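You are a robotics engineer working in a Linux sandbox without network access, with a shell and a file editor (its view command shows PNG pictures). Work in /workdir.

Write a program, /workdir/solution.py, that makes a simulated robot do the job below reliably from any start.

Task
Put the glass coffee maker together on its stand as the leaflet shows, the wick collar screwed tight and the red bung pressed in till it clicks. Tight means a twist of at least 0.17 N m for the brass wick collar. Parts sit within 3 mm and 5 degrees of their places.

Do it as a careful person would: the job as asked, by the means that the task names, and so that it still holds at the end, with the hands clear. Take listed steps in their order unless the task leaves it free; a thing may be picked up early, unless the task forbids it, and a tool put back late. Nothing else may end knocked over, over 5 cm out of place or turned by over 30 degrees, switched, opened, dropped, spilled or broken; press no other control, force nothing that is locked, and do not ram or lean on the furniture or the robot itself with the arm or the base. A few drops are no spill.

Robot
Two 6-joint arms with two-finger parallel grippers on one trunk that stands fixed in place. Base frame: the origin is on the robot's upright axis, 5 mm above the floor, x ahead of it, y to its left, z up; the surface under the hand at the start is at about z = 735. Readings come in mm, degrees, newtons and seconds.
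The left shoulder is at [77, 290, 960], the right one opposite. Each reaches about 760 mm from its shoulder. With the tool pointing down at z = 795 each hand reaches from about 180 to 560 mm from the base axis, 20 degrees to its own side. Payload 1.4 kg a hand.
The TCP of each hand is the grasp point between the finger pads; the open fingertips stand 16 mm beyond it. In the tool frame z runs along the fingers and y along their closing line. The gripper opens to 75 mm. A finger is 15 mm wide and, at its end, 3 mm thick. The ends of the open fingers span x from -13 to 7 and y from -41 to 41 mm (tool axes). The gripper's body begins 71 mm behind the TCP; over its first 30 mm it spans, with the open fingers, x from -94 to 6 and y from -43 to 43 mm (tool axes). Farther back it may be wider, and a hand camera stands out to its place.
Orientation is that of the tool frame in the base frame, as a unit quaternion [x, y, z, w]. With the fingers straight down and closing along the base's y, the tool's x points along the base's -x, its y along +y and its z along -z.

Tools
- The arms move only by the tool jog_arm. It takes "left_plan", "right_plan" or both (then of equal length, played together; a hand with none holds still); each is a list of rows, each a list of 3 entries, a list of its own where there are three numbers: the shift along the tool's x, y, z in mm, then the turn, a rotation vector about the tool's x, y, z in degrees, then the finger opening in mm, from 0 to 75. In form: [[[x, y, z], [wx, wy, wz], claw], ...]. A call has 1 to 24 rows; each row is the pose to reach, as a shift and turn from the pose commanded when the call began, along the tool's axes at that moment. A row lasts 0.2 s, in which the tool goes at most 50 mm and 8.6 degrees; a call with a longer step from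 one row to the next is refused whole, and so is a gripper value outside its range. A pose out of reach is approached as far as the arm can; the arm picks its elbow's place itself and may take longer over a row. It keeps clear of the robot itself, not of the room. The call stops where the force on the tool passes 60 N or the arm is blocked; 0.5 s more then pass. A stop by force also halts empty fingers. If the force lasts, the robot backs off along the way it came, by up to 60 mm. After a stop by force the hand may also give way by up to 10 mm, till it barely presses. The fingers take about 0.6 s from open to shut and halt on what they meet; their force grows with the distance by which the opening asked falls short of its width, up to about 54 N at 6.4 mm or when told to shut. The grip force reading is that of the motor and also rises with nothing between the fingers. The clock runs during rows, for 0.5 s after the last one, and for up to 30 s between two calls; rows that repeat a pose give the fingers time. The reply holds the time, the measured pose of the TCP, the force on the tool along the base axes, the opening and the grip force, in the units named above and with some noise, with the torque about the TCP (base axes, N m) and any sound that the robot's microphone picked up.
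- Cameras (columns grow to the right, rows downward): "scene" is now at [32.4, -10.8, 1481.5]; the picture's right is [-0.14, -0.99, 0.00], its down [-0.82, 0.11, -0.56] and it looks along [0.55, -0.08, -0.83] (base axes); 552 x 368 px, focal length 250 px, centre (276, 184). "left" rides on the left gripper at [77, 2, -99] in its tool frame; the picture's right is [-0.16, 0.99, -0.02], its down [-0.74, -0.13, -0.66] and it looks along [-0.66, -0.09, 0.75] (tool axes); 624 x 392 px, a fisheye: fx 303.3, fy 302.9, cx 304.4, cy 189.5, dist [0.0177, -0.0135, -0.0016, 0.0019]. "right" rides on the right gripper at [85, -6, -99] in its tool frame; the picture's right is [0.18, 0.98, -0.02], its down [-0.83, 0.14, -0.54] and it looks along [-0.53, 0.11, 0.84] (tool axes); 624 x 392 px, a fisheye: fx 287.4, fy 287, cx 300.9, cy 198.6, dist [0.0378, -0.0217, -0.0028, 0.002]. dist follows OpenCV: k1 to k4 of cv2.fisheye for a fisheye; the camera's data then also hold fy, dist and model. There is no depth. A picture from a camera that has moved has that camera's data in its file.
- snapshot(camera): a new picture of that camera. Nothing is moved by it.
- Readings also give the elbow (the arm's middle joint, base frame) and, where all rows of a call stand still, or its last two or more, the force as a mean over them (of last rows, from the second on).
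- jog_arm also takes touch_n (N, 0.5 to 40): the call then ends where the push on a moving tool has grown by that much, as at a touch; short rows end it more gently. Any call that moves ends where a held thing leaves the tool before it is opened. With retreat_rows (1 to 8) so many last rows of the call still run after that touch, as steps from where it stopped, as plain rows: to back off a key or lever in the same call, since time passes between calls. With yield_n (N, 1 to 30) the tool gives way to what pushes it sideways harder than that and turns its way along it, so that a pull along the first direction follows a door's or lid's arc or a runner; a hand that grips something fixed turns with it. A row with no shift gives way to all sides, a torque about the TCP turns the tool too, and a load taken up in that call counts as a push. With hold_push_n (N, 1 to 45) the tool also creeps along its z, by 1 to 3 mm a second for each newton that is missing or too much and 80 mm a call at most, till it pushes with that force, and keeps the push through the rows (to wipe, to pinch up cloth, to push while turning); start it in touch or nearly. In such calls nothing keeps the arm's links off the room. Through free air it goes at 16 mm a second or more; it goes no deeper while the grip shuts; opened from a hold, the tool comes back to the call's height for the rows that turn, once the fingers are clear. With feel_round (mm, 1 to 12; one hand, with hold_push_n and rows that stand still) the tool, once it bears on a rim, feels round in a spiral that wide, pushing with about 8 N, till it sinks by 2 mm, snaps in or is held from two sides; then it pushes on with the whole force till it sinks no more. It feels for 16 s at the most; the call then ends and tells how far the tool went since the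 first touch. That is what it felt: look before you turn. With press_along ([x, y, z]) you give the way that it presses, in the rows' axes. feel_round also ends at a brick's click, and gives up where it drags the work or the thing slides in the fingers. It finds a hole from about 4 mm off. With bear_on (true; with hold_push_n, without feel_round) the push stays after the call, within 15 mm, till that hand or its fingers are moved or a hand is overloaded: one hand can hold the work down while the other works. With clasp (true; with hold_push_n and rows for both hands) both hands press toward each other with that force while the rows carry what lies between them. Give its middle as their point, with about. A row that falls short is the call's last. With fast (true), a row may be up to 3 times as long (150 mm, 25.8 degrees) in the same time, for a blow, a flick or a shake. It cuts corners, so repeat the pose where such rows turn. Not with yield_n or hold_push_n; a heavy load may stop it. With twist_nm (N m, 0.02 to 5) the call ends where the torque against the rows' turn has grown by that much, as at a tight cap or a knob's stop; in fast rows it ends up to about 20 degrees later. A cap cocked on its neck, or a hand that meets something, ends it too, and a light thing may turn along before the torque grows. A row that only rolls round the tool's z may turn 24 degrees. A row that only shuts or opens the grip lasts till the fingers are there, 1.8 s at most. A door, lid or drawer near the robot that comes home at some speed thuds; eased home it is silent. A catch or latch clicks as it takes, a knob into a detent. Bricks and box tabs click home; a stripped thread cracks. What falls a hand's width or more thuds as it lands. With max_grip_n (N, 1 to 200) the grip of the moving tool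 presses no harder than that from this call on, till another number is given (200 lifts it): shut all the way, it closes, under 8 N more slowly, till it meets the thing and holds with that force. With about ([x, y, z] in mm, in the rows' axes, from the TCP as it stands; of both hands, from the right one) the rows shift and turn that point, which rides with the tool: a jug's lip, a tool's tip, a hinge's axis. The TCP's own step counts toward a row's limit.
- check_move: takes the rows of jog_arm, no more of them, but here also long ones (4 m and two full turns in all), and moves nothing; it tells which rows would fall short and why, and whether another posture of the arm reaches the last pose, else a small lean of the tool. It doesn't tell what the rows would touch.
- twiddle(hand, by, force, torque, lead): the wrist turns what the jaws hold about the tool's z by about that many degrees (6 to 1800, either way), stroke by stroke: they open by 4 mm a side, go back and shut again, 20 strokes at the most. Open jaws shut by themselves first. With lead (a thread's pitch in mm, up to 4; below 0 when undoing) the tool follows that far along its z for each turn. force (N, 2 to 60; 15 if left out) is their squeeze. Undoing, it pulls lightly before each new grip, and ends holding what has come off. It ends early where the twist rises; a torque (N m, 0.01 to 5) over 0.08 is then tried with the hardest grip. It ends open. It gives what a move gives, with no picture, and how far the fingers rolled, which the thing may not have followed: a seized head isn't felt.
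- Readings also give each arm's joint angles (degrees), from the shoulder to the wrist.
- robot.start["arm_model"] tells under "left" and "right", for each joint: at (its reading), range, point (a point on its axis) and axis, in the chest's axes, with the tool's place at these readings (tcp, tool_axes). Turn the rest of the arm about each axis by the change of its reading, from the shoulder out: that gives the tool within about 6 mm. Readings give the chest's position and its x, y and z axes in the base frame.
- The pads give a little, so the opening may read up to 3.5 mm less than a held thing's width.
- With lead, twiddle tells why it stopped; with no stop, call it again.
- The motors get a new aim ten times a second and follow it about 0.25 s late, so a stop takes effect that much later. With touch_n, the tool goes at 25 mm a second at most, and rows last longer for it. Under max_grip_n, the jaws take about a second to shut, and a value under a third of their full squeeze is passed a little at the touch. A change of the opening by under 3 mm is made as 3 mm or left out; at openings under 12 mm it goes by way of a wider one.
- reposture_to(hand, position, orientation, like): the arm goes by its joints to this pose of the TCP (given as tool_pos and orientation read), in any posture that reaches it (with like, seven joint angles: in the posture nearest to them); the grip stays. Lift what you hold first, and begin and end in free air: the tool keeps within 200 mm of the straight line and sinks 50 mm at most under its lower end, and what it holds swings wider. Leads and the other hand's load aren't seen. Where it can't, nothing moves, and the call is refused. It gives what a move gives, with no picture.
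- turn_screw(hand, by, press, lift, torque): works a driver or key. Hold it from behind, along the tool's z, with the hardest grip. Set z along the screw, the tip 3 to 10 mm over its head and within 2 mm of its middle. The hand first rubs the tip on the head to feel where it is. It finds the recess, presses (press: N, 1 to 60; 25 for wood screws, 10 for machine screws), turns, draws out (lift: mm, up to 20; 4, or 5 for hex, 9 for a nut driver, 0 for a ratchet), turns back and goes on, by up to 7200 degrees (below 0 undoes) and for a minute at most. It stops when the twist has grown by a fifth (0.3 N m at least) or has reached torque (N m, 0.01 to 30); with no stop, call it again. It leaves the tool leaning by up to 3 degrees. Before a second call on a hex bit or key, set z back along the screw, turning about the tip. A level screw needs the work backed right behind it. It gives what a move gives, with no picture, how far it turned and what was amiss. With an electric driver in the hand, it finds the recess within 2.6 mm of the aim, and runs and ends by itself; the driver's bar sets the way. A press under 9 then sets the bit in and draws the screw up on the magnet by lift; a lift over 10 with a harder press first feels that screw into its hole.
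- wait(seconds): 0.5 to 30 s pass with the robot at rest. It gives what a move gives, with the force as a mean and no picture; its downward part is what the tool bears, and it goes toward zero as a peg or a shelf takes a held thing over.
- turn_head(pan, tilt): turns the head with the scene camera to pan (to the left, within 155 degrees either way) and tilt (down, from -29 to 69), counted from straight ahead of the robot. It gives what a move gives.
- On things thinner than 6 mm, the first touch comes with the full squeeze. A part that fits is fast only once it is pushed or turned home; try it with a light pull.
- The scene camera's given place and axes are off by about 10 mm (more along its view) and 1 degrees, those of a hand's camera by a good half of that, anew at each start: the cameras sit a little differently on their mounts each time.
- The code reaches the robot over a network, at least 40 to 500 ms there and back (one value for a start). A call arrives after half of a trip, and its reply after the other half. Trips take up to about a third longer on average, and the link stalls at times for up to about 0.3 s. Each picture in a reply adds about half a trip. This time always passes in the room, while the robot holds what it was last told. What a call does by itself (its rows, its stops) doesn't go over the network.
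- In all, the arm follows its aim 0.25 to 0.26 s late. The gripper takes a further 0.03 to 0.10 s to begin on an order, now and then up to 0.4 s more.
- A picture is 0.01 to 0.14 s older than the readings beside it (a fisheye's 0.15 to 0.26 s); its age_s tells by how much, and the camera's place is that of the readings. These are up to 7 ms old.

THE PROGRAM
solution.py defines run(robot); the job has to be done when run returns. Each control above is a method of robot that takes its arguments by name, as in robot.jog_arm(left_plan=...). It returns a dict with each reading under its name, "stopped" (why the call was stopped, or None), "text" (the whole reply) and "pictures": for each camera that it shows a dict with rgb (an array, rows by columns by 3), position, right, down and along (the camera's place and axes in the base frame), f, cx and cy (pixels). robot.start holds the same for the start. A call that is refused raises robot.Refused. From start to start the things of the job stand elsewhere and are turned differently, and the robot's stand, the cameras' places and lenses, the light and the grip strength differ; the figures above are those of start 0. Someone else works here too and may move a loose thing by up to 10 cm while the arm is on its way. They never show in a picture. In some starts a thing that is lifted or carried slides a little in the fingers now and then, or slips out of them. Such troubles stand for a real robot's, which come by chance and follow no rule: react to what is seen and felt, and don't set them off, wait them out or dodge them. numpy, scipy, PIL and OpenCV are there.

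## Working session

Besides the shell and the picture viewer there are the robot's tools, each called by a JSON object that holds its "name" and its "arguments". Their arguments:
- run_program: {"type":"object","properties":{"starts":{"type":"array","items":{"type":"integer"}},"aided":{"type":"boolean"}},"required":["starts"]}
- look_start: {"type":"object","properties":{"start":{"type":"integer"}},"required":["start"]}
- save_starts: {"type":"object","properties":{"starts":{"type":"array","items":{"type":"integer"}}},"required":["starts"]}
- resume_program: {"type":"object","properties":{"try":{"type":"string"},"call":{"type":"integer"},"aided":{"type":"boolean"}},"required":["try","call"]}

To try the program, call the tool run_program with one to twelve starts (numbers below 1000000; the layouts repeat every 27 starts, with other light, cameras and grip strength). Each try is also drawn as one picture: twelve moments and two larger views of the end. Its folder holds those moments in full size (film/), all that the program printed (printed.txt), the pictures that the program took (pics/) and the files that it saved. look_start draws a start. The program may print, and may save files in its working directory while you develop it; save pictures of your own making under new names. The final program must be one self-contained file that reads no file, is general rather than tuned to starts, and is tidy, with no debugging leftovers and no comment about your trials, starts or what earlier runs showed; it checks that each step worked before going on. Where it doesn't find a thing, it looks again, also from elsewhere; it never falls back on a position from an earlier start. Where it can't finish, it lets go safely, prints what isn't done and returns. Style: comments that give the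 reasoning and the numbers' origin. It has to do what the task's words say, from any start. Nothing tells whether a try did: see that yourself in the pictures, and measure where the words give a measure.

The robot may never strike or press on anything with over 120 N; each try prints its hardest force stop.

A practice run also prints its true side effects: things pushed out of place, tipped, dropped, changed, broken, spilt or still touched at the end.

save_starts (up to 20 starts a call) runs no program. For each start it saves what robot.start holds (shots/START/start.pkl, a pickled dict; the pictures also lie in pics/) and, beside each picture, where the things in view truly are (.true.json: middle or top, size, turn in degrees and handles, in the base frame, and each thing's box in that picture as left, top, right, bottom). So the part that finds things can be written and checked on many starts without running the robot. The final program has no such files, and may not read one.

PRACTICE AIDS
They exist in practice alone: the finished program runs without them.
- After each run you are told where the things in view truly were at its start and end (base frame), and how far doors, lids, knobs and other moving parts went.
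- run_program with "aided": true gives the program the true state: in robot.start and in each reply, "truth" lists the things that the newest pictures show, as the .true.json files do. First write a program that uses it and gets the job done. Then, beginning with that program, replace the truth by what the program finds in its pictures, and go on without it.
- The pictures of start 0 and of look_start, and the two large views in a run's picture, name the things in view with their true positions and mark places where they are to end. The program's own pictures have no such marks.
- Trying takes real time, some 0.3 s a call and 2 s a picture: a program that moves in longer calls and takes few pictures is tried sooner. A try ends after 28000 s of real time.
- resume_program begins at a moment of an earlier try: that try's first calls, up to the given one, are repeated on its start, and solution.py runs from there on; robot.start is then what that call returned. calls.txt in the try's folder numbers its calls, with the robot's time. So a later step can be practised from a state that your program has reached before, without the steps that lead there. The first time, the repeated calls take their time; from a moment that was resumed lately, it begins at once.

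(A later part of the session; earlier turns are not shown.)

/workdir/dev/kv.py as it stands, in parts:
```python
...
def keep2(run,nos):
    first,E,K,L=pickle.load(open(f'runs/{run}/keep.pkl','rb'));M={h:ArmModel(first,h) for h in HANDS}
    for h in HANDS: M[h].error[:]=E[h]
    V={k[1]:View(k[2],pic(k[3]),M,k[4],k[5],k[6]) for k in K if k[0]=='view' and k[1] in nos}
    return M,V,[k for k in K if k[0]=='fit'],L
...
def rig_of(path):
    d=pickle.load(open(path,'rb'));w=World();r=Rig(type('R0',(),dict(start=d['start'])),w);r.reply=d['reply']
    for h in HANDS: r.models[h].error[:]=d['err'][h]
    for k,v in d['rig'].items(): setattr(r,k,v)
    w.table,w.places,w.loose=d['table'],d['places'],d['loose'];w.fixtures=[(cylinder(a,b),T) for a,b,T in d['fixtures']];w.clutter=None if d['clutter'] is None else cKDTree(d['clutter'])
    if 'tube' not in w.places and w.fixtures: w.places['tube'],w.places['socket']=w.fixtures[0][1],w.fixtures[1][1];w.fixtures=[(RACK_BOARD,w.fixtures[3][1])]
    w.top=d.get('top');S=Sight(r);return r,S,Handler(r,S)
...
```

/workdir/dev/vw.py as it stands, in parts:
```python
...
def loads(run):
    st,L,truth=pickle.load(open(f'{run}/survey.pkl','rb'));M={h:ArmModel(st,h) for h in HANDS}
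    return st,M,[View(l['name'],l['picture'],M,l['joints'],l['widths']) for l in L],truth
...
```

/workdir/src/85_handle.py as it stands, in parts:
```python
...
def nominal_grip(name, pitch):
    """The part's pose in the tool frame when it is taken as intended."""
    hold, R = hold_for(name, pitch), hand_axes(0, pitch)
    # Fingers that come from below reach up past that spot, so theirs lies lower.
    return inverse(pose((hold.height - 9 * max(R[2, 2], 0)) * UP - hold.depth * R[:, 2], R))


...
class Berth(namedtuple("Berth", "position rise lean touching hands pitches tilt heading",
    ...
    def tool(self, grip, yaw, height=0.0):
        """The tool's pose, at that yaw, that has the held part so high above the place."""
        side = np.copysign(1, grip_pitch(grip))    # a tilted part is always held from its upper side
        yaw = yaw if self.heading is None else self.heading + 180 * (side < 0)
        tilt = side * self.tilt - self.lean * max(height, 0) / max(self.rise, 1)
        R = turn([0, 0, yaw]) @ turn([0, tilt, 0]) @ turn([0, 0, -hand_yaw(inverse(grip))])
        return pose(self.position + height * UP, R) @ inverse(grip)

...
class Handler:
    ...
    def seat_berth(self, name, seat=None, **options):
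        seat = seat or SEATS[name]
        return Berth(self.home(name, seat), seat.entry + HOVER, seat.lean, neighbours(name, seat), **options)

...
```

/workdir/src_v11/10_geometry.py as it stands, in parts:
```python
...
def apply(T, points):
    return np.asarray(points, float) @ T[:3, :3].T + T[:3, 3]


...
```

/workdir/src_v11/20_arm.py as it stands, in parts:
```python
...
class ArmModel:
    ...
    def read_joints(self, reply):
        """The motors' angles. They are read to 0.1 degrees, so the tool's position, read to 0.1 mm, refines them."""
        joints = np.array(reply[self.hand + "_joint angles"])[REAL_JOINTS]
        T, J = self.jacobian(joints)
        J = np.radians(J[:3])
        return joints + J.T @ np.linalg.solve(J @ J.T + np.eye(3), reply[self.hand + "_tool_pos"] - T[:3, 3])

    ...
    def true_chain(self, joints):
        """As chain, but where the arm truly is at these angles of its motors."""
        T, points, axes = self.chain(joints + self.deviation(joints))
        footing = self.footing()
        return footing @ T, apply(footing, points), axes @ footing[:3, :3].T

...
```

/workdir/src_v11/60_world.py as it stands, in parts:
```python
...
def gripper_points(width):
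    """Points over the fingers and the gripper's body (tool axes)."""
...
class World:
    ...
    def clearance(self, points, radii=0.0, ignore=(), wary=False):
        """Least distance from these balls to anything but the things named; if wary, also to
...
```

```bash
cd /workdir; cat > dev/t54.py <<'E'
exec(open('dev/kv.py').read().split("if __name")[0])
run,h=sys.argv[1:3];a,b,off=map(int,sys.argv[3:6]);M,V,F,L=keep2(run,range(a-10,b));m=M[h];grip=next(v.loads[h][1] for v in list(V.values())[::-1] if h in v.loads)
for n in range(a,b):
    nm,k,r=L[n-1-off]
    if h+'_joint angles' not in r: continue
    q=m.read_joints(r);T=m.true_chain(q)[0]@grip
    print(n,nm,len(k.get(h+'_plan',[])),q.round(1),'foot',T[:3,3].round(1),'ax',(T[:2,2]*57.3).round(1),'F',r[h+'_force'],'w',r[h+'_width'],r['stopped'],r.get('heard'),r['time_s'])
    print('        ',[(t['name'].split()[-1],t['centre'],t['foot_top_z'][0],t['tilt'],t['yaw']) for t in r.get('truth') or [] if t['name'].split()[-1] in('rod','funnel','globe')])
E
python3 dev/t54.py 053_start102 right 672 688 630;  sed -n '/line_up right/,/>release/p' runs/053_start102/dbg.txt | grep -v '\^funnel' | cut -c1-200
```

```text
673 jog_arm 7 [24.4 -1.1 90.8 27.9 85.4 -3. ] foot [ 495.5  -73.6 1049.9] ax [-16.9  -8.8] F [-0.9, -0.1, -0.9] w 12.8 None None 1128.9
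         [('globe', [494.0, -77.0, 882.0], 820.0, 0, -131.0), ('funnel', [494.0, -77.0, 953.0], 857.0, 0, -67.0), ('rod', [480.0, -90.0, 1100.0], 1049.0, 20, -77.0)]
674 wait 0 [24.4 -1.1 90.8 27.9 85.4 -3. ] foot [ 495.5  -73.6 1049.9] ax [-16.9  -8.8] F [-0.5, 0.3, -0.6] w 12.8 None None 1130.0
         [('globe', [494.0, -77.0, 882.0], 820.0, 0, -131.0), ('funnel', [494.0, -77.0, 953.0], 857.0, 0, -67.0), ('rod', [480.0, -90.0, 1100.0], 1049.0, 20, -77.0)]
676 wait 0 [24.4 -1.1 90.8 27.9 85.4 -3. ] foot [ 495.5  -73.6 1049.9] ax [-16.9  -8.8] F [-0.1, -0.1, -0.2] w 12.8 None None 1131.2
         [('globe', [494.0, -77.0, 882.0], 820.0, 0, -131.0), ('funnel', [494.0, -77.0, 953.0], 857.0, 0, -67.0), ('rod', [480.0, -90.0, 1100.0], 1049.0, 20, -77.0)]
678 jog_arm 20 [24.4  1.5 89.8 29.6 85.7 -3. ] foot [ 495.8  -74.6 1030.2] ax [-14.2  -7.3] F [1.7, 1.0, 0.9] w 12.8 None None 1136.5
         [('globe', [494.0, -77.0, 882.0], 820.0, 0, -131.0), ('funnel', [494.0, -77.0, 953.0], 857.0, 0, -67.0), ('rod', [483.0, -89.0, 1081.0], 1030.0, 17, -78.0)]
679 jog_arm 0 [24.4  1.5 89.8 29.6 85.7 -3. ] foot [ 495.9  -74.7 1030. ] ax [-14.2  -7.3] F [0.2, 0.4, 0.7] w 12.8 None None 1140.6
         [('globe', [494.0, -77.0, 882.0], 820.0, 0, -131.0), ('funnel', [494.0, -77.0, 953.0], 857.0, 0, -67.0), ('rod', [483.0, -89.0, 1081.0], 1030.0, 17, -78.0)]
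680 jog_arm 5 [24.4  3.8 88.5 31.2 85.8 -3. ] foot [ 496.3  -75.1 1015.2] ax [-11.9  -6.2] F [4.2, 2.6, 3.7] w 12.8 None None 1142.3
         [('globe', [494.0, -77.0, 882.0], 820.0, 0, -131.0), ('funnel', [494.0, -77.0, 953.0], 857.0, 0, -67.0), ('rod', [485.0, -89.0, 1067.0], 1016.0, 14, -78.0)]
681 jog_arm 9 [24.7  8.8 85.6 34.6 86.2 -3.2] foot [495.9 -74.6 985. ] ax [-7.2 -3.6] F [-2.3, -1.5, -1.0] w 12.8 None None 1144.7
         [('globe', [494.0, -77.0, 882.0], 820.0, 0, -131.0), ('funnel', [494.0, -77.0, 953.0], 857.0, 0, -67.0), ('rod', [488.0, -87.0, 1037.0], 987.0, 9, -78.0)]
682 jog_arm 5 [24.9 11.6 84.1 36.1 86.5 -3.2] foot [495.6 -73.8 967.9] ax [-4.7 -2.2] F [-6.2, -3.3, -3.9] w 12.8 None None 1146.2
         [('globe', [494.0, -77.0, 882.0], 820.0, 0, -131.0), ('funnel', [494.0, -77.0, 953.0], 857.0, 0, -67.0), ('rod', [491.0, -86.0, 1021.0], 971.0, 6, -79.0)]
683 jog_arm 1 [25.  11.6 84.2 35.9 86.5 -3.2] foot [495.9 -73.5 968. ] ax [-4.8 -2.3] F [0.4, 0.2, 0.4] w 12.8 None None 1147.0
         [('globe', [494.0, -77.0, 882.0], 820.0, 0, -131.0), ('funnel', [494.0, -77.0, 953.0], 857.0, 0, -67.0), ('rod', [491.0, -86.0, 1021.0], 971.0, 6, -79.0)]
684 jog_arm 4 [24.9 11.5 84.1 35.1 86.7 -3.2] foot [500.  -72.7 971.6] ax [-5.7 -2.6] F [0.3, 0.5, 0.0] w 29.8 None thud, thud 1148.6
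         [('globe', [490.0, -81.0, 887.0], 816.0, 11, -138.0), ('funnel', [483.0, -92.0, 957.0], 855.0, 8, -64.0), ('rod', [898.0, -339.0, 578.0], 532.0, 44, -67.0)]
685 jog_arm 8 [24.5  3.1 85.6 42.5 86.7 -3.4] foot [ 459.7  -95.7 1005. ] ax [-5.4 -2.2] F [0.4, 0.7, -0.7] w 29.8 None crash, thud 1150.8
         [('globe', [483.0, -98.0, 857.0], 777.0, 112, 134.0), ('funnel', [437.0, -191.0, 813.0], 735.0, 112, 29.0), ('rod', [-8142.0, -12960.0, -60014.0], -60064.0, 150, -47.0)]
686 wait 0 [24.5  3.  85.6 42.5 86.7 -3.4] foot [ 459.7  -96.  1005.7] ax [-5.5 -2.3] F [0.1, 1.3, -1.0] w 29.8 None None 1151.9
         [('globe', [483.0, -98.0, 857.0], 777.0, 112, 134.0), ('funnel', [437.0, -191.0, 813.0], 735.0, 112, 29.0), ('rod', [-8142.0, -12960.0, -60014.0], -60064.0, 150, -47.0)]
654 1101s >line_up right Seat(host='funnel', height=86.5, entry=105.5, mouth=140.0, push=0, lean=22) 27.492488993157036
654 1101s >watch left
     fit rod      [657, 660] d [-3.6  3.7  1.8] rot [ 0.2 -0.3  0. ] share 0.81 n 174
     fit rod      [667, 665] d [-0.4  2.2  0.2] rot [-1.  -0.1 -0.3] share 0.47 n 271
     fit rod      [672, 670] d [-0.3  2.6  0.3] rot [-0.2  0.2 -0. ] share 0.48 n 268
     fit rod      [677, 675] d [-0.3  0.7 -0.2] rot [-0.   0.2  0. ] share 0.51 n 265
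   ease in rod [-0.1 -0.2 -0.2] | true [483.0, -89.0] foot 1030.0 tilt 17
679 1141s >lower right Seat(host='funnel', height=86.5, entry=105.5, mouth=140.0, push=0, lean=22) 27.492488993157036
682 1146s >release right
```

```bash
cd /workdir; cat src/60_world.py; cat > dev/t55.py <<'E'
exec(open('dev/kv.py').read().split("if __name")[0])
for run in ('051_start102','051_start101','051_start103'):
    r,S,H=rig_of(f'runs/{run}/state_step7.pkl');b=H.seat_berth('rod');g=nominal_grip('rod',44);f=gripper_points(30)
    print([round(r.world.clearance(apply(b.tool(g,27.5,h),f)),1) for h in range(0,31,3)])
E
python3 dev/t55.py; for r in 051_start101 051_start103 051_start104 051_start100; do n=$(awk '/assemble rod/{r=1} r&&/>release/{print $1,$4; exit}' runs/$r/dbg.txt); set -- $n; python3 dev/t54.py $r $2 $(($1-8)) $(($1+3)) 0 | tail -6 | cut -c1-200; done
```

```text
# --------------------------------------------------------- room and planning

class Trouble(Exception):
    """A step that did not work out."""


STRAY = 100.0     # how far someone else may move a loose thing
INLAND = 100.0    # a part that falls may skid this far, so loads are kept that far from the table's edge if they can be


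@lru_cache(maxsize=None)
def gripper_points(width):
    """Points over the fingers and the gripper's body (tool axes)."""
    points = []
    for z in (14.2, 10, 5, 0, -6, -13.5, -21, -30, -38, -47, -57, -66):
        far = np.interp(z, *FINGER_FAR_EDGE)
        for x in np.linspace(far, 6, int((6 - far) / 9) + 2):
            for y in (np.interp(z, *FINGER_SPLAY), np.interp(z, *FINGER_THICKNESS)):
                points += [(x, width / 2 + y, z), (x, -width / 2 - y, z)]
    body = np.stack(np.meshgrid(np.linspace(-94, 6, 9), np.linspace(-44, 44, 8), [-71, -86, -101]), -1).reshape(-1, 3)
    on_surface = (body[:, 2] == -71) | (np.abs(body[:, 1]) == 44) | (np.abs(body[:, 0] + 44) == 50)
    return np.vstack([points, body[on_surface]])


@lru_cache(maxsize=None)
def gripper_tree(width):
    return cKDTree(gripper_points(width))


def arm_balls(model, T, pivots):
    """Balls (centres, radii) round the camera, its bracket, the wrist and the forearm, sized from pictures."""
    camera = model.camera()
    housing = apply(camera, [0, 0, -10])
    hand = [housing] + [(x, housing[1] * x / 70, -110) for x in (15, 30, 45, 60)] + [(-44, 0, -125), (-44, 0, -160)]
    forearm = np.linspace(pivots[3], pivots[2], 6)
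    # The fifth joint's motor stands out 50 mm from its pivot, away from where the wrist's axes cross.
    wrist = [(pivots[3] + pivots[4]) / 2, pivots[4] + 25 * unit(pivots[4] - apply(T, [-44, 0, -166]))]
    return np.vstack([apply(T, hand), wrist, forearm]), np.array([16] + [8] * 4 + [38] * 4 + [48] * 6)


class World:
    """Where things are believed to be."""

    def __init__(self):
        # Until the table has been seen, everything below this height counts as taken: the tallest
        # part, the funnel in its rack, stands 207 mm above a table at about 735.
        self.table = 960.0
        self.top = None        # which plots are the table's free top
        self.places = {}       # pose of each part that is not in a hand
        self.loose = set()     # the parts that stand free on the table
        self.fixtures = []     # (shape, pose) of what only has to be kept clear of, such as the rack's board
        self.clutter = None    # points seen on other things, such as the leaflet

    def in_rack(self, name):
        """Whether a thing is one of the rack's posts or stands in one."""
        return any(np.linalg.norm((self.places[name] - self.places[post])[:2, 3]) < 15 for post in RACK_POSTS.values())

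    def inland(self, points):
        """How far these points are from the nearest edge of the table's free top, seen from above."""
        plots = (np.asarray(points)[:, :2] - TABLE_AREA[0]) / PLOT
        return PLOT * ndimage.map_coordinates(ndimage.distance_transform_edt(self.top), plots.T, order=1)

    def obstacles(self, ignore=()):
        return [(SHAPES[name], T) for name, T in self.places.items() if name not in ignore] + self.fixtures

    def clearance(self, points, radii=0.0, ignore=(), wary=False):
        """Least distance from these balls to anything but the things named; if wary, also to
        wherever a loose part may have been moved."""
        # The trunk and the shoulders, as large as check_move shows the robot to take them.
        room = np.minimum(box_distance(points, [0, 0, 0], [175, 400, 850]),
                          box_distance(np.abs(points), [60, 300, 0], [70, 70, 990], 70))
        if "table" not in ignore:
            room = np.minimum(room, points[:, 2] - self.table)
        if self.clutter is not None:    # a thing may reach 30 mm beyond the features on it
            room = np.minimum(room, self.clutter.query(points, distance_upper_bound=150)[0] - 30)
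        for name in self.loose if wary else ():
            aside = np.hypot(*(points - self.places[name][:3, 3])[:, :2].T) - SHAPES[name].radius - STRAY
            room = np.minimum(room, np.maximum(aside, points[:, 2] - self.table - SHAPES[name].height))
        least = (room - radii).min()
        for shape, T in self.obstacles(ignore):
            local = apply(inverse(T), points)
            rough = np.maximum(np.hypot(local[:, 0], local[:, 1]) - shape.radius, local[:, 2] - shape.height) - radii
            near = rough < least
            if near.any():
                least = min(least, (shape.distance(local[near]) - np.broadcast_to(radii, near.shape)[near]).min())
        return float(least)
[2.2, 2.8, 3.2, 5.5, 6.1, 7.5, 9.0, 10.3, 11.9, 13.4, 15.0]
[2.2, 2.8, 3.2, 5.5, 6.1, 7.5, 9.0, 10.3, 11.9, 13.4, 15.0]
[2.2, 2.8, 3.2, 5.5, 6.1, 7.5, 9.0, 10.3, 11.9, 13.4, 15.0]
589 jog_arm 15 [24.7  6.2 92.1 32.  86.7 -1.3] foot [467.9 -95.9 952.2] ax [-2.6 -1.3] F [-3.9, -2.4, -4.2] w 12.8 None None 1184.0
         [('globe', [482.0, -99.0, 877.0], 814.0, 0, -95.0), ('funnel', [482.0, -100.0, 948.0], 852.0, 0, -59.0), ('rod', [480.0, -101.0, 1001.0], 952.0, 3, -74.0)]
590 jog_arm 1 [24.6  6.1 92.2 31.9 86.7 -1.3] foot [468.  -96.2 952.4] ax [-2.6 -1.4] F [1.4, 1.2, 0.5] w 12.8 None None 1185.1
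         [('globe', [482.0, -99.0, 877.0], 814.0, 0, -95.0), ('funnel', [482.0, -100.0, 948.0], 852.0, 0, -59.0), ('rod', [480.0, -101.0, 1001.0], 952.0, 3, -74.0)]
591 jog_arm 4 [24.7  6.2 92.1 32.  86.7 -1.3] foot [467.5 -96.1 952.1] ax [-2.5 -1.3] F [-1.0, -1.4, -1.2] w 29.8 None None 1187.0
         [('globe', [482.0, -99.0, 877.0], 814.0, 0, -95.0), ('funnel', [482.0, -100.0, 948.0], 852.0, 0, -59.0), ('rod', [482.0, -100.0, 987.0], 938.0, 0, -89.0)]
605 jog_arm 15 [29.5 22.4 71.9 41.  87.8 -0. ] foot [506.4 -32.  952.3] ax [-2.4 -1.7] F [-1.5, -0.4, -0.3] w 12.9 None None 1161.8
         [('globe', [503.0, -33.0, 879.0], 816.0, 0, -146.0), ('funnel', [504.0, -33.0, 949.0], 853.0, 0, -58.0), ('rod', [502.0, -34.0, 1005.0], 955.0, 4, -69.0)]
606 jog_arm 1 [29.5 22.3 72.3 40.9 87.8 -0. ] foot [505.5 -32.8 950.5] ax [-2.2 -1.6] F [2.0, 0.3, 0.9] w 12.9 None None 1162.8
         [('globe', [503.0, -33.0, 879.0], 816.0, 0, -146.0), ('funnel', [503.0, -33.0, 949.0], 853.0, 0, -58.0), ('rod', [501.0, -34.0, 1003.0], 953.0, 3, -69.0)]
607 jog_arm 4 [29.5 22.4 71.9 41.3 87.8 -0. ] foot [505.  -32.9 951.3] ax [-2.1 -1.5] F [-2.3, -0.9, -1.3] w 29.8 None None 1164.5
         [('globe', [503.0, -33.0, 879.0], 816.0, 0, -146.0), ('funnel', [503.0, -33.0, 949.0], 853.0, 0, -58.0), ('rod', [503.0, -33.0, 989.0], 940.0, 0, -58.0)]
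571 jog_arm 15 [28.9 14.  81.3 36.4 90.  -0.8] foot [483.  -56.6 957.8] ax [-2.1 -1.2] F [-2.3, -2.0, -1.9] w 12.8 None None 1032.2
         [('globe', [491.0, -62.0, 881.0], 819.0, 0, -96.0), ('funnel', [491.0, -62.0, 952.0], 856.0, 0, -58.0), ('rod', [490.0, -64.0, 1007.0], 958.0, 3, -69.0)]
572 jog_arm 1 [29.  14.  81.6 36.3 90.  -0.8] foot [482.  -56.4 956.3] ax [-2.  -1.1] F [1.4, 0.9, 1.4] w 12.8 None None 1033.1
         [('globe', [491.0, -62.0, 881.0], 819.0, 0, -96.0), ('funnel', [491.0, -62.0, 952.0], 856.0, 0, -58.0), ('rod', [489.0, -64.0, 1005.0], 956.0, 3, -69.0)]
573 jog_arm 4 [29.  14.  81.6 36.5 90.  -0.8] foot [481.7 -56.8 956.1] ax [-1.9 -1. ] F [-0.8, -0.5, -0.9] w 29.9 None None 1034.7
         [('globe', [491.0, -62.0, 881.0], 819.0, 0, -96.0), ('funnel', [491.0, -62.0, 952.0], 856.0, 0, -58.0), ('rod', [491.0, -63.0, 992.0], 942.0, 1, -63.0)]
597 jog_arm 15 [20.2 21.9 74.8 39.2 89.3 -2.5] foot [ 539.7 -109.5  941.1] ax [-2.6 -1. ] F [1.4, -0.3, 0.7] w 12.8 None None 1110.6
         [('globe', [539.0, -115.0, 869.0], 807.0, 0, -145.0), ('funnel', [539.0, -116.0, 940.0], 844.0, 0, -67.0), ('rod', [537.0, -117.0, 993.0], 943.0, 3, -79.0)]
598 jog_arm 1 [20.2 21.9 75.1 39.  89.3 -2.4] foot [ 538.8 -109.2  939.4] ax [-2.5 -1. ] F [0.3, 0.7, 0.8] w 12.8 None None 1111.5
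         [('globe', [539.0, -115.0, 869.0], 807.0, 0, -145.0), ('funnel', [539.0, -116.0, 940.0], 844.0, 0, -67.0), ('rod', [536.0, -117.0, 991.0], 941.0, 3, -79.0)]
599 jog_arm 4 [20.2 22.  75.  39.2 89.3 -2.4] foot [ 538.8 -109.4  939.4] ax [-2.4 -0.9] F [-1.2, 0.1, -0.8] w 29.8 None None 1113.2
         [('globe', [539.0, -115.0, 869.0], 807.0, 0, -145.0), ('funnel', [539.0, -116.0, 940.0], 844.0, 0, -67.0), ('rod', [538.0, -116.0, 979.0], 930.0, 2, -76.0)]
```

```bash
cd /workdir; cat > dev/raw1.py <<'E'
import numpy as np,os
from scipy.spatial.transform import Rotation
def run(robot):
    todo=open('/workdir/dev/todo.txt').read().split('\n');open('/workdir/dev/todo.txt','w').write('\n'.join(todo[1:]))
    down,op,side=map(float,todo[0].split());print('case',todo[0])
    def show(r): print(r['time_s'],r['right_tool_pos'],r['right_width'],r['right_force'],r.get('heard'),[(t['name'].split()[-1],t['centre'],t['foot_top_z'][0],t['tilt'],t['yaw']) for t in r.get('truth') or [] if t['name'].split()[-1] in('rod','funnel')])
    r=robot.start;show(r);R=Rotation.from_quat(r['right_orientation']).as_matrix()
    d=R.T@[side,0,-down];n=8
    show(robot.jog_arm(right_plan=[[(d*(i+1)/n).tolist(),[0,down*0.17*(i+1)/n,0],0] for i in range(n)]))
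    show(robot.jog_arm(right_plan=[[[0,0,0],[0,0,0],op]]))
    show(robot.wait(seconds=1))
E
cp dev/raw1.py solution.py; printf "0 30 0\n7 30 0\n14 22 0\n0 22 0\n" > dev/todo.txt;  sed -n '/line_up right/,/>release/p' runs/053_start102/dbg.txt | cut -c1-200
```

```text
654 1101s >line_up right Seat(host='funnel', height=86.5, entry=105.5, mouth=140.0, push=0, lean=22) 27.492488993157036
654 1101s >watch left
     fit ^funnel  [657] d [ 8.5 -2.5 -2.4] rot [-0.  0.  0.] share 0.74 n 261
     fit ^funnel  [657] d [ 2.1 -1.4 -1.9] rot [ 0.  0. -0.] share 0.69 n 263
     fit ^funnel  [657] d [ 2.7 -0.4 -0.9] rot [0. 0. 0.] share 0.72 n 261
     fit ^funnel  [660] d [ 4.3 -2.7 -2. ] rot [0. 0. 0.] share 0.73 n 419
     fit ^funnel  [660] d [ 4.2 -2.4 -2. ] rot [0. 0. 0.] share 0.72 n 419
     fit ^funnel  [660] d [ 0.4 -3.2 -0.8] rot [ 0. -0.  0.] share 0.73 n 418
     fit ^funnel  [662] d [0. 0. 0.] rot [0. 0. 0.] share 0.00 n 0
     fit ^funnel  [662] d [0. 0. 0.] rot [0. 0. 0.] share 0.00 n 0
     fit ^funnel  [662] d [0. 0. 0.] rot [0. 0. 0.] share 0.00 n 0
     fit rod      [657, 660] d [-3.6  3.7  1.8] rot [ 0.2 -0.3  0. ] share 0.81 n 174
     fit ^funnel  [665] d [ 4.9 -1.9 -2. ] rot [0. 0. 0.] share 0.73 n 419
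     fit ^funnel  [665] d [ 4.9 -2.  -2. ] rot [0. 0. 0.] share 0.71 n 420
     fit ^funnel  [665] d [ 0.3 -2.6 -0.6] rot [0. 0. 0.] share 0.71 n 419
     fit ^funnel  [667] d [-1.  -0.2 -1. ] rot [-0. -0.  0.] share 0.42 n 65
     fit ^funnel  [667] d [-0.6 -0.1 -1.1] rot [-0. -0.  0.] share 0.41 n 63
     fit ^funnel  [667] d [-0.1 -0.1  0.1] rot [-0. -0.  0.] share 0.41 n 66
     fit rod      [667, 665] d [-0.4  2.2  0.2] rot [-1.  -0.1 -0.3] share 0.47 n 271
     fit ^funnel  [670] d [ 5.4 -1.6 -2. ] rot [0. 0. 0.] share 0.74 n 419
     fit ^funnel  [670] d [ 5.3 -1.2 -2. ] rot [0. 0. 0.] share 0.72 n 420
     fit ^funnel  [670] d [ 0.2 -2.2 -0.6] rot [0. 0. 0.] share 0.75 n 419
     fit ^funnel  [672] d [ 1.  -2.5 -1.7] rot [ 0.  0. -0.] share 0.53 n 64
     fit ^funnel  [672] d [ 0.7 -2.2 -1.6] rot [0. 0. 0.] share 0.57 n 63
     fit ^funnel  [672] d [ 0.1 -0.3 -0.1] rot [0. 0. 0.] share 0.52 n 63
     fit rod      [672, 670] d [-0.3  2.6  0.3] rot [-0.2  0.2 -0. ] share 0.48 n 268
     fit ^funnel  [675] d [ 5.3 -1.3 -2. ] rot [0. 0. 0.] share 0.73 n 420
     fit ^funnel  [675] d [ 5.3 -1.2 -2. ] rot [0. 0. 0.] share 0.72 n 420
     fit ^funnel  [675] d [ 0.3 -2.3 -0.5] rot [0. 0. 0.] share 0.73 n 419
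     fit ^funnel  [677] d [ 1.9 -3.4 -1.7] rot [ 0.  0. -0.] share 0.47 n 57
     fit ^funnel  [677] d [ 1.3 -3.  -1.7] rot [ 0.  0. -0.] share 0.46 n 54
     fit ^funnel  [677] d [ 0.1 -0.1 -0.1] rot [ 0.  0. -0.] share 0.47 n 57
     fit rod      [677, 675] d [-0.3  0.7 -0.2] rot [-0.   0.2  0. ] share 0.51 n 265
   ease in rod [-0.1 -0.2 -0.2] | true [483.0, -89.0] foot 1030.0 tilt 17
679 1141s >lower right Seat(host='funnel', height=86.5, entry=105.5, mouth=140.0, push=0, lean=22) 27.492488993157036
682 1146s >release right
```

{"name": "resume_program", "arguments": {"try": "051_start102", "call": 678, "aided": true}}

```text
start 102: the program ran to its end; ended at 1155 s after 3 calls; force stops 0; side effects: none; picture: runs/055_start102/film.png
truly, at the start (base frame, mm): coffee maker stand middle [481.0, -75.0, 789.0], turned -100.0 degrees; copper spirit burner middle [358.0, 67.0, 763.0], turned -77.0 degrees; glass globe middle [537.0, 182.0, 806.0], turned -104.0 degrees; glass funnel middle [468.0, -300.0, 855.0], turned -94.0 degrees; blue filter rod middle [475.0, -211.0, 810.0], turned -94.0 degrees; black funnel lid middle [281.0, -61.0, 761.0], turned -95.0 degrees; brass wick collar middle [468.0, 94.0, 755.0], turned -78.0 degrees; red rubber bung middle [302.0, 285.0, 757.0], turned -57.0 degrees
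truly, at the end (base frame, mm): coffee maker stand middle [481.0, -75.0, 789.0], turned -100.0 degrees; copper spirit burner middle [493.0, -77.0, 777.0], turned -158.0 degrees; glass globe middle [493.0, -77.0, 882.0], turned -131.0 degrees; glass funnel middle [493.0, -78.0, 953.0], turned -67.0 degrees; blue filter rod middle [493.0, -78.0, 993.0], turned -74.0 degrees; black funnel lid middle [281.0, -61.0, 761.0], turned -95.0 degrees; brass wick collar middle [493.0, -77.0, 799.0], turned -122.0 degrees; red rubber bung middle [493.0, -77.0, 943.0], turned -97.0 degrees; leaflet middle [779.0, 159.0, 876.0], turned -97.0 degrees
case 0 30 0
1150.1 [489.9, -84.8, 1049.2] 12.6 [-0.5, 0.5, 0.6] None [('funnel', [494.0, -78.0, 953.0], 857.0, 0, -67.0), ('rod', [492.0, -79.0, 1007.0], 957.0, 2, -79.0)]
1152.3 [489.9, -84.8, 1049.3] 12.6 [0.6, 0.7, 0.5] None [('funnel', [494.0, -78.0, 953.0], 857.0, 0, -67.0), ('rod', [492.0, -79.0, 1007.0], 957.0, 3, -79.0)]
1153.2 [489.9, -85.0, 1049.3] 29.6 [-1.4, -1.0, -0.8] None [('funnel', [493.0, -78.0, 953.0], 857.0, 0, -67.0), ('rod', [493.0, -78.0, 993.0], 943.0, 1, -74.0)]
1154.8 [489.9, -85.0, 1049.3] 29.6 [-2.6, -0.3, 0.0] None [('funnel', [493.0, -78.0, 953.0], 857.0, 0, -67.0), ('rod', [493.0, -78.0, 993.0], 943.0, 1, -74.0)]
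```

```bash
cd /workdir; cat > dev/raw2.py <<'E'
import numpy as np,os
from scipy.spatial.transform import Rotation
def run(robot):
    todo=open('/workdir/dev/todo.txt').read().split('\n');open('/workdir/dev/todo.txt','w').write('\n'.join(todo[1:]))
    H,N=map(float,todo[0].split());print('case',todo[0]);rnd=np.random.default_rng()
    def rod(r,n='rod'): return next(t for t in r['truth'] if t['name'].endswith(n))
    r=robot.start;R=Rotation.from_quat(r['right_orientation']).as_matrix();p0=np.array(r['right_tool_pos']);st=dict(r=r,at=np.zeros(3))
    def goto(h,op,j=0):
        want=p0+[0,0,h-14]+rnd.normal(size=3)*j*[1,1,0]+[(14-h)*0.25,(14-h)*0.13,0]
        for k in range(3):
            e=want-st['r']['right_tool_pos']
            if k and np.linalg.norm(e)<1.5: break
            e=e*(0.7 if k else 1);d=R.T@e;n=int(np.linalg.norm(e)/5)+1
            st['r']=robot.jog_arm(right_plan=[[(d*(i+1)/n).tolist(),[0,-e[2]*0.17*(i+1)/n,0],op] for i in range(n)])
    out=[]
    for i in range(int(N)):
        goto(H,0,0.5);a=rod(st['r'])
        st['r']=r=robot.jog_arm(right_plan=[[[0,0,0],[0,0,0],24]]*2);b=rod(r)
        out.append('%d/%d>%d'%(a['foot_top_z'][0]-943,a['tilt'],b['foot_top_z'][0]-943)+('' if not r.get('heard') else r['heard']))
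        if abs(b['foot_top_z'][0]-943)>40: break
        goto(b['foot_top_z'][0]-943,24);st['r']=robot.jog_arm(right_plan=[[[0,0,0],[0,0,0],0]]*2)
    print(' '.join(out),rod(st['r'],'funnel')['centre'],rod(st['r'],'funnel')['tilt'])
E
cp dev/raw2.py solution.py; printf "14 30\n6 40\n20 30\n3 30\n" > dev/todo.txt
```

```text
(no output)
```

{"name": "resume_program", "arguments": {"try": "051_start102", "call": 678, "aided": true}}

```text
start 102: the program ran to its end; ended at 1385 s after 217 calls; force stops 0; side effects: balloon filter is still touched; picture: runs/056_start102/film.png
truly, at the start (base frame, mm): coffee maker stand middle [481.0, -75.0, 789.0], turned -100.0 degrees; copper spirit burner middle [358.0, 67.0, 763.0], turned -77.0 degrees; glass globe middle [537.0, 182.0, 806.0], turned -104.0 degrees; glass funnel middle [468.0, -300.0, 855.0], turned -94.0 degrees; blue filter rod middle [475.0, -211.0, 810.0], turned -94.0 degrees; black funnel lid middle [281.0, -61.0, 761.0], turned -95.0 degrees; brass wick collar middle [468.0, 94.0, 755.0], turned -78.0 degrees; red rubber bung middle [302.0, 285.0, 757.0], turned -57.0 degrees
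truly, at the end (base frame, mm): coffee maker stand middle [480.0, -74.0, 789.0], turned -100.0 degrees; copper spirit burner middle [492.0, -77.0, 777.0], turned -158.0 degrees; glass globe middle [492.0, -77.0, 882.0], turned -90.0 degrees; glass funnel middle [491.0, -77.0, 953.0], turned -23.0 degrees; blue filter rod middle [491.0, -78.0, 993.0], turned 7.0 degrees; black funnel lid middle [281.0, -61.0, 761.0], turned -95.0 degrees; brass wick collar middle [492.0, -77.0, 799.0], turned -122.0 degrees; red rubber bung middle [492.0, -77.0, 943.0], turned -56.0 degrees; leaflet middle [779.0, 159.0, 876.0], turned -97.0 degrees
case 14 30
14/2>0 14/4>8 15/6>8 14/3>9 12/2>9 10/2>8 11/3>0 13/3>0 17/4>0 14/3>0 15/3>0 12/3>0 14/3>0 15/3>0 15/3>1 12/3>0 12/3>0 13/3>0 12/3>0 13/3>0 14/3>0 13/3>0 12/3>0 12/3>0 13/3>0 15/3>0 13/4>0 13/3>0 14/3>0 14/3>0 [491.0, -77.0, 953.0] 0
```

{"name": "resume_program", "arguments": {"try": "051_start102", "call": 678, "aided": true}}

```text
start 102: the program ran to its end; ended at 1432 s after 270 calls; force stops 0; side effects: balloon filter is still touched; picture: runs/057_start102/film.png
truly, at the start (base frame, mm): coffee maker stand middle [481.0, -75.0, 789.0], turned -100.0 degrees; copper spirit burner middle [358.0, 67.0, 763.0], turned -77.0 degrees; glass globe middle [537.0, 182.0, 806.0], turned -104.0 degrees; glass funnel middle [468.0, -300.0, 855.0], turned -94.0 degrees; blue filter rod middle [475.0, -211.0, 810.0], turned -94.0 degrees; black funnel lid middle [281.0, -61.0, 761.0], turned -95.0 degrees; brass wick collar middle [468.0, 94.0, 755.0], turned -78.0 degrees; red rubber bung middle [302.0, 285.0, 757.0], turned -57.0 degrees
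truly, at the end (base frame, mm): coffee maker stand middle [480.0, -75.0, 789.0], turned -100.0 degrees; copper spirit burner middle [492.0, -78.0, 777.0], turned -158.0 degrees; glass globe middle [492.0, -77.0, 882.0], turned -117.0 degrees; glass funnel middle [492.0, -77.0, 953.0], turned -62.0 degrees; blue filter rod middle [492.0, -77.0, 993.0], turned 55.0 degrees; black funnel lid middle [281.0, -61.0, 761.0], turned -95.0 degrees; brass wick collar middle [492.0, -78.0, 799.0], turned -122.0 degrees; red rubber bung middle [492.0, -77.0, 943.0], turned -83.0 degrees; leaflet middle [779.0, 159.0, 876.0], turned -97.0 degrees
case 6 40
7/1>0 9/2>0 5/2>0 7/2>0 5/1>0 7/1>0 4/2>0 9/2>0 5/2>0 7/2>0 5/2>0 7/2>0 4/2>0 5/2>0 4/2>0 6/1>0 7/2>0 7/3>0 5/2>0 6/2>0 5/2>0 7/2>0 7/2>0 7/2>0 8/2>0 5/2>0 5/2>0 6/2>0 6/2>0 5/2>0 5/2>0 6/2>0 6/2>0 6/2>0 5/2>0 6/2>0 4/2>0 3/2>0 7/2>0 5/2>0 [492.0, -77.0, 953.0] 0
```

{"name": "resume_program", "arguments": {"try": "051_start102", "call": 678, "aided": true}}

```text
start 102: the program ran to its end; ended at 1413 s after 216 calls; force stops 0; side effects: balloon filter is still touched; picture: runs/058_start102/film.png
truly, at the start (base frame, mm): coffee maker stand middle [481.0, -75.0, 789.0], turned -100.0 degrees; copper spirit burner middle [358.0, 67.0, 763.0], turned -77.0 degrees; glass globe middle [537.0, 182.0, 806.0], turned -104.0 degrees; glass funnel middle [468.0, -300.0, 855.0], turned -94.0 degrees; blue filter rod middle [475.0, -211.0, 810.0], turned -94.0 degrees; black funnel lid middle [281.0, -61.0, 761.0], turned -95.0 degrees; brass wick collar middle [468.0, 94.0, 755.0], turned -78.0 degrees; red rubber bung middle [302.0, 285.0, 757.0], turned -57.0 degrees
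truly, at the end (base frame, mm): coffee maker stand middle [480.0, -75.0, 789.0], turned -100.0 degrees; copper spirit burner middle [492.0, -78.0, 777.0], turned -158.0 degrees; glass globe middle [491.0, -77.0, 882.0], turned -141.0 degrees; glass funnel middle [490.0, -77.0, 953.0], turned -52.0 degrees; blue filter rod middle [491.0, -78.0, 993.0], turned -81.0 degrees; black funnel lid middle [281.0, -61.0, 761.0], turned -95.0 degrees; brass wick collar middle [492.0, -78.0, 799.0], turned -122.0 degrees; red rubber bung middle [491.0, -77.0, 943.0], turned -107.0 degrees; leaflet middle [779.0, 159.0, 876.0], turned -97.0 degrees
case 20 30
19/3>1 19/1>0 19/3>0 19/4>0 21/5>0 23/4>0 22/3>0 19/4>0 19/3>0 19/4>0 20/4>0 22/4>0 21/4>0 20/4>0 18/4>0 20/4>0 21/4>0 21/3>0 22/4>0 21/4>0 19/3>0 22/4>0 20/3>0 21/3>0 21/3>0 19/4>0 19/3>0 20/5>0 18/3>0 19/4>0 [490.0, -77.0, 953.0] 0
```

```bash
cd /workdir; cat src/50_fit.py; grep -n "SURE_SHARE\|ENOUGH_EDGES" src/*.py | cut -c1-170
```

```text
# ---------------------------------------------------- fitting shapes to edges

# Brightness and two colour differences of the smoothed picture; colour counts for more, because
# shading and reflections change it less.
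CHANNELS = np.array([[0.33, 0.34, 0.33], [1.0, -1.0, 0.0], [0.5, 0.5, -1.0]], np.float32)
FAINT_EDGE = 0.012    # change per pixel in these channels that stands clear of the cameras' grain


def visible_edges(view, shape, T, others=()):
    """The shape's edge points that the view can see at pose T, with their tangents (shape's axes)."""
    eye = apply(inverse(T), view.T[:3, 3])
    points, tangents = shape.edges(eye, max(1.0, np.linalg.norm(eye - [0, 0, shape.height / 2]) / 130))
    seen = view.sees(apply(T, points))
    points, tangents = points[seen], tangents[seen]
    sight = points[:, None] + np.r_[1.5:40:1.5, 40:200:4][:, None] * unit(eye - points)[:, None]
    seen = shape.distance(sight).min(1, initial=1) > -0.45
    sight = apply(T, sight)
    for other, place in others:
        seen &= other.distance(apply(inverse(place), sight)).min(1, initial=1) > 0.3
    hand = OTHER[view.name]
    seen &= ~in_gripper(apply(inverse(view.hands[hand]), sight), view.widths[hand], 1.5).any(1)
    centres, radii = arm_balls(view.models[hand], *view.arms[hand][:2])
    centres, rays = apply(inverse(T), centres) - eye, points - eye
    share = np.clip(rays @ centres.T / (rays ** 2).sum(1, keepdims=True), 0, 1)
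    seen &= (np.linalg.norm(share[..., None] * rays[:, None] - centres, axis=-1) > radii).all(1)
    return points[seen], tangents[seen]


def edge_profiles(view, points, tangents, reach):
    """Edge strength across each point, in half pixels out to the reach, and how the point's
    distance across its edge changes per mm that it moves (base axes)."""
    q = apply(inverse(view.T), points)
    J = view.lens.jacobian(q) @ view.T[:3, :3].T
    along = unit((J @ tangents[..., None])[..., 0])
    across = along[:, ::-1] * [1, -1]
    line = view.lens.project(q)[:, None] + np.arange(-reach - 0.5, reach + 0.6, 0.5)[:, None] * across[:, None]
    colour = sum(sample(view.smooth, line + k * along[:, None]) for k in (-1, 0, 1)) @ CHANNELS.T / 3
    return np.linalg.norm(colour[:, 2:] - colour[:, :-2], axis=-1), (across[:, None] @ J)[:, 0]


def moved(T, step, pivot):
    """T after a shift and a turn about a point, both in its own axes."""
    R = turn(step[3:])
    return T @ pose(step[:3] + pivot - R @ pivot, R)


Fit = namedtuple("Fit", "T share count")    # a pose, the share of the edge points found in place, the number in view


def fit_shape(shape, start, spread, sightings, pivot=(0, 0, 0)):
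    """Fit a pose to the edges in one or more views.

    spread is how far the start may be off: shifts and turns (about pivot) in the shape's axes, zero
    for what is known. A sighting is (view, frame, others): the pose is sought in that frame, such
    as the hand that holds the part, and others are the (shape, pose) pairs that may hide it.
    """
    pivot, spread = np.asarray(pivot, float), np.maximum(np.asarray(spread, float), 1e-4)
    random = np.random.default_rng(0)

    def measure(state, edges, reach):
        profiles, rows = [], []
        for (view, frame, _), (points, tangents) in zip(sightings, edges):
            if len(points):
                T = frame @ moved(start, state, pivot)
                strength, gradient = edge_profiles(view, apply(T, points), tangents @ T[:3, :3].T, reach)
                gradient = gradient @ (frame @ start)[:3, :3]
                profiles.append(strength)
                rows.append(np.c_[gradient, np.radians(np.cross((points - pivot) @ turn(state[3:]).T, gradient))])
        return np.vstack(profiles), np.vstack(rows)

    def find_edges(state):
        edges = [visible_edges(view, shape, frame @ moved(start, state, pivot), others)
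                 for view, frame, others in sightings]
        return edges if sum(len(points) for points, _ in edges) >= 12 else None

    state = np.zeros(6)
    # Search: score a cloud of poses by the edges that they would lie on, and narrow it round the best.
    for scale in (1.0, 0.4):
        edges = find_edges(state)
        if edges is None:
            return Fit(start, 0.0, 0)
        reach = 40 if scale == 1 else 20
        profiles, J = measure(state, edges, reach)
        if len(J) > 500:
            chosen = random.choice(len(J), 500, replace=False)
            profiles, J = profiles[chosen], J[chosen]
        ridges = np.maximum(profiles - 0.7 * ndimage.uniform_filter1d(profiles, 9), 0)
        ridges = ridges / (ridges + FAINT_EDGE)
        # The few edges that alone pin the pose in some direction count for more than the many alike.
        say = np.sqrt((J @ np.linalg.inv(J.T @ J + np.diag(0.3 * len(J) / spread ** 2)) * J).sum(1))
        cloud = random.normal(size=(2500, 6)) * spread * scale
        cloud[0] = 0
        for blur, jitter in ((3.0, 0.3), (2.0, 0.15), (1.2, 0.07), (0.8, 0.03), (0.8, 0.0)):
            index = np.clip(2 * (cloud @ J.T + reach) + 0.5, 0, 4 * reach).astype(int)
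            score = ndimage.gaussian_filter1d(ridges, blur)[np.arange(len(J)), index] @ say / say.sum()
            best = cloud[np.argsort(0.002 * (((state + cloud) / spread) ** 2).sum(1) - score)[:40]]
            cloud = np.vstack([best, np.repeat(best, 15, 0) + random.normal(size=(600, 6)) * spread * scale * jitter])
        state = state + best[0]
    # Polish: least squares on the nearest edges, with strays weighted down.
    edges = find_edges(state) or edges
    for tolerance in (1.0, 0.7, 0.5, 0.5):
        profiles, J = measure(state, edges, 2)
        place, height = peak(profiles)
        miss = 0.5 * place - 2
        found = (np.abs(miss) < 1.6) & (height > FAINT_EDGE)
        weight = found * height / (height + 3 * FAINT_EDGE) / (1 + (miss / tolerance) ** 2) ** 2
        information = J.T @ (J * weight[:, None]) + np.diag(spread ** -2)
        state = state + np.linalg.solve(information, J.T @ (weight * miss) - state / spread ** 2)
    fitting = found & (np.abs(miss) < 0.8)
    return Fit(moved(start, state, pivot), float(fitting.mean()), len(fitting))
src/80_sight.py:16:GOOD_SHARE, ENOUGH_EDGES = 0.33, 25       # a part in place shows half of its edges or more, a bare table a tenth
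src/80_sight.py:17:SURE_SHARE = 0.45                         # the best of many wrong guesses comes to about 0.3
src/80_sight.py:21:    return fit.share >= GOOD_SHARE and fit.count >= ENOUGH_EDGES
src/80_sight.py:30:    return max(fits, key=lambda fit: (fit.share + 0.05 * (fit is fits[0])) * (fit.count >= ENOUGH_EDGES))
src/80_sight.py:272:            if was[2, 3] > self.world.table + 8 and is_good(askew) and askew.share > SURE_SHARE:
src/80_sight.py:287:            doubtful = not is_good(fit) and (fit.count >= ENOUGH_EDGES or SHAPES[name].height > 60)
src/80_sight.py:325:            if is_good(fit) and fit.share > SURE_SHARE:
src/80_sight.py:356:            if len(patch) > 12 and max(fits, key=merit).share < SURE_SHARE:
src/80_sight.py:388:        if best.share < SURE_SHARE + 0.05:    # it may have slid as far as its top
src/80_sight.py:393:            best = preferred([best, *(other for other in map(fit, starts) if other.share > SURE_SHARE)])
src/80_sight.py:413:        if fit.share < SURE_SHARE:    # the view that shows least of the mouth may be lined up wrongly
```

```bash
cd /workdir; cat > dev/t56.py <<'E'
import re,glob,collections,numpy as np
# fits against a seat: share, number of views and the weakest anchor
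rows=collections.defaultdict(list)
for f in sorted(glob.glob('runs/04[3-9]*/dbg.txt')+glob.glob('runs/05[0-3]*/dbg.txt')):
    anc={};mode=None
    for l in open(f):
        m=re.match(r'\d+ \d+s >(\w+)',l)
        if m and m[1]!='watch': mode=m[1]
        m=re.match(r'\s+fit (\^?\w+)\s+\[([\d, ]*)\] d \[(.*?)\].*share ([\d.]+) n (\d+)',l)
        if not m or not m[2]: continue
        vs=[int(v) for v in m[2].split(',')]
        if m[1][0]=='^': anc[vs[0]]=max(anc.get(vs[0],(0,0)),(float(m[4]),int(m[5])))
        elif mode=='line_up' and all(v in anc for v in vs): rows[m[1]].append((float(m[4]),len(vs),min(anc[v][1] for v in vs),min(anc[v][0] for v in vs),m[3],f[5:-8]))
for n,r in rows.items():
    print(n,len(r),np.percentile([x[0] for x in r],[0,2,10,50]).round(2),'min n',np.percentile([x[2] for x in r],[0,5,20,50]))
    for x in sorted(r)[:5]: print('    ',x)
print([x for x in rows['rod'] if x[2]<150])
E
python3 dev/t56.py
```

```text
collar 117 [0.65 0.68 0.71 0.79] min n [56. 59. 65. 74.]
     (0.65, 2, 60, 0.83, '-0.2 -0.2 -0.2', '051_start101')
     (0.67, 2, 68, 0.88, ' 0.2  0.1 -0.2', '050_start81')
     (0.68, 2, 66, 0.91, ' 0.1  0.7 -0.3', '051_start104')
     (0.68, 3, 83, 0.78, ' 0.3 -0.9 -1. ', '048_start49')
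     (0.68, 3, 86, 0.76, ' 1.3 -0.1 -1. ', '051_start102')
globe 164 [0.39 0.45 0.53 0.64] min n [ 29.   60.8 306.6 360. ]
     (0.39, 1, 311, 0.48, ' 0.1 -1.1 -0.5', '044_start68')
     (0.42, 1, 282, 0.58, ' 0.2  0.3 -0.6', '044_start68')
     (0.43, 1, 314, 0.52, ' 0.4 -0.7 -0.7', '044_start68')
     (0.44, 1, 296, 0.6, ' 0.1 -0.7 -0.1', '044_start68')
     (0.48, 1, 320, 0.5, ' 0.1  0.  -0.8', '044_start68')
bung 121 [0.5  0.59 0.66 0.75] min n [ 90. 122. 142. 148.]
     (0.5, 3, 120, 0.62, '-1.5  2.3 -0. ', '048_start46')
     (0.51, 2, 147, 0.65, ' 0.4  0.2 -0.5', '048_start46')
     (0.59, 2, 147, 0.62, ' 0.5  1.  -0.2', '046_start46')
     (0.59, 2, 150, 0.61, '-0.4 -0.3 -0.2', '050_start82')
     (0.59, 3, 150, 0.58, '0.4 1.1 0.6', '050_start82')
funnel 138 [0.44 0.45 0.52 0.66] min n [ 83.   100.85 111.4  129.  ]
     (0.44, 1, 136, 0.46, '-0.6  0.2 -0. ', '050_start81')
     (0.44, 1, 159, 0.69, ' 0.3 -0.2 -0.1', '050_start87')
     (0.44, 1, 160, 0.68, '-0.5  0.   0.1', '045_start41')
     (0.45, 1, 128, 0.57, '0.9 0.4 0.1', '048_start46')
     (0.47, 1, 125, 0.59, '0.5 0.1 0. ', '048_start46')
rod 132 [0.47 0.53 0.7  0.79] min n [ 27.   80.1 149.2 244.5]
     (0.47, 2, 65, 0.42, '-0.4  2.2  0.2', '053_start102')
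     (0.48, 2, 63, 0.57, '-0.3  2.6  0.3', '053_start102')
     (0.51, 2, 57, 0.47, '-0.3  0.7 -0.2', '053_start102')
     (0.54, 3, 126, 0.46, '0.3 1.3 1.2', '050_start84')
     (0.61, 3, 230, 0.55, '-3.5  2.1  2.8', '050_start81')
lid 237 [0.47 0.56 0.65 0.75] min n [ 81.  104.4 182.  257. ]
     (0.47, 2, 108, 0.76, '-0.1  0.1 -0.4', '048_start43')
     (0.48, 2, 254, 0.69, ' 0.1 -1.   0.7', '051_start93')
     (0.54, 2, 210, 0.66, ' 0.8  2.4 -0.2', '050_start84')
     (0.55, 2, 165, 0.62, '-0.7 -0.7 -0. ', '045_start45')
     (0.55, 2, 181, 0.78, '-0.2  0.7 -0.1', '048_start46')
[(0.78, 3, 106, 0.52, '-1.6  2.7  0.6', '044_start15'), (0.8, 3, 27, 0.68, '1.8 1.1 1.8', '045_start44'), (0.78, 2, 100, 0.7, '-1.1 -1.4 -0.4', '045_start44'), (0.76, 2, 90, 0.71, '-0.2  0.4 -0.1', '045_start44'), (0.66, 3, 120, 0.5, '0.6 3.1 1.3', '045_start45'), (0.84, 3, 138, 0.65, ' 1.6 -1.3  1.3', '045_start68'), (0.74, 3, 118, 0.64, '-1.4  4.   0.8', '046_start46'), (0.62, 3, 114, 0.53, '-2.7  1.7 -0.7', '047_start47'), (0.76, 2, 149, 0.56, ' 0.3 -0.5  0. ', '047_start47'), (0.82, 3, 60, 0.67, '2.2 1.8 1.8', '048_start44'), (0.82, 2, 133, 0.64, '-0.2 -0.3  0.2', '048_start44'), (0.67, 3, 135, 0.53, '-0.1  1.6  1. ', '048_start45'), (0.74, 3, 123, 0.62, '-1.1  2.6  0.2', '048_start46'), (0.84, 2, 110, 0.82, '-0.3  0.1 -0.5', '049_start41'), (0.8, 3, 136, 0.59, '-0.   2.3  0.2', '049_start47'), (0.54, 3, 126, 0.46, '0.3 1.3 1.2', '050_start84'), (0.65, 3, 131, 0.61, '-0.9  0.6  0.1', '050_start85'), (0.71, 3, 56, 0.59, '0.4 0.4 0.6', '050_start87'), (0.76, 2, 105, 0.62, '-0.4 -0.2 -0.2', '050_start87'), (0.83, 3, 134, 0.62, '2.4 0.9 2. ', '050_start89'), (0.66, 3, 68, 0.46, '-1.8 -0.9  0.9', '050_start90'), (0.76, 2, 140, 0.54, '-0.6  1.3  0.1', '050_start90'), (0.76, 2, 141, 0.6, ' 0.6 -0.8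  0.3', '050_start90'), (0.77, 3, 148, 0.65, '-4.   4.2  2.3', '051_start91'), (0.47, 2, 65, 0.42, '-0.4  2.2  0.2', '053_start102'), (0.48, 2, 63, 0.57, '-0.3  2.6  0.3', '053_start102'), (0.51, 2, 57, 0.47, '-0.3  0.7 -0.2', '053_start102')]
```

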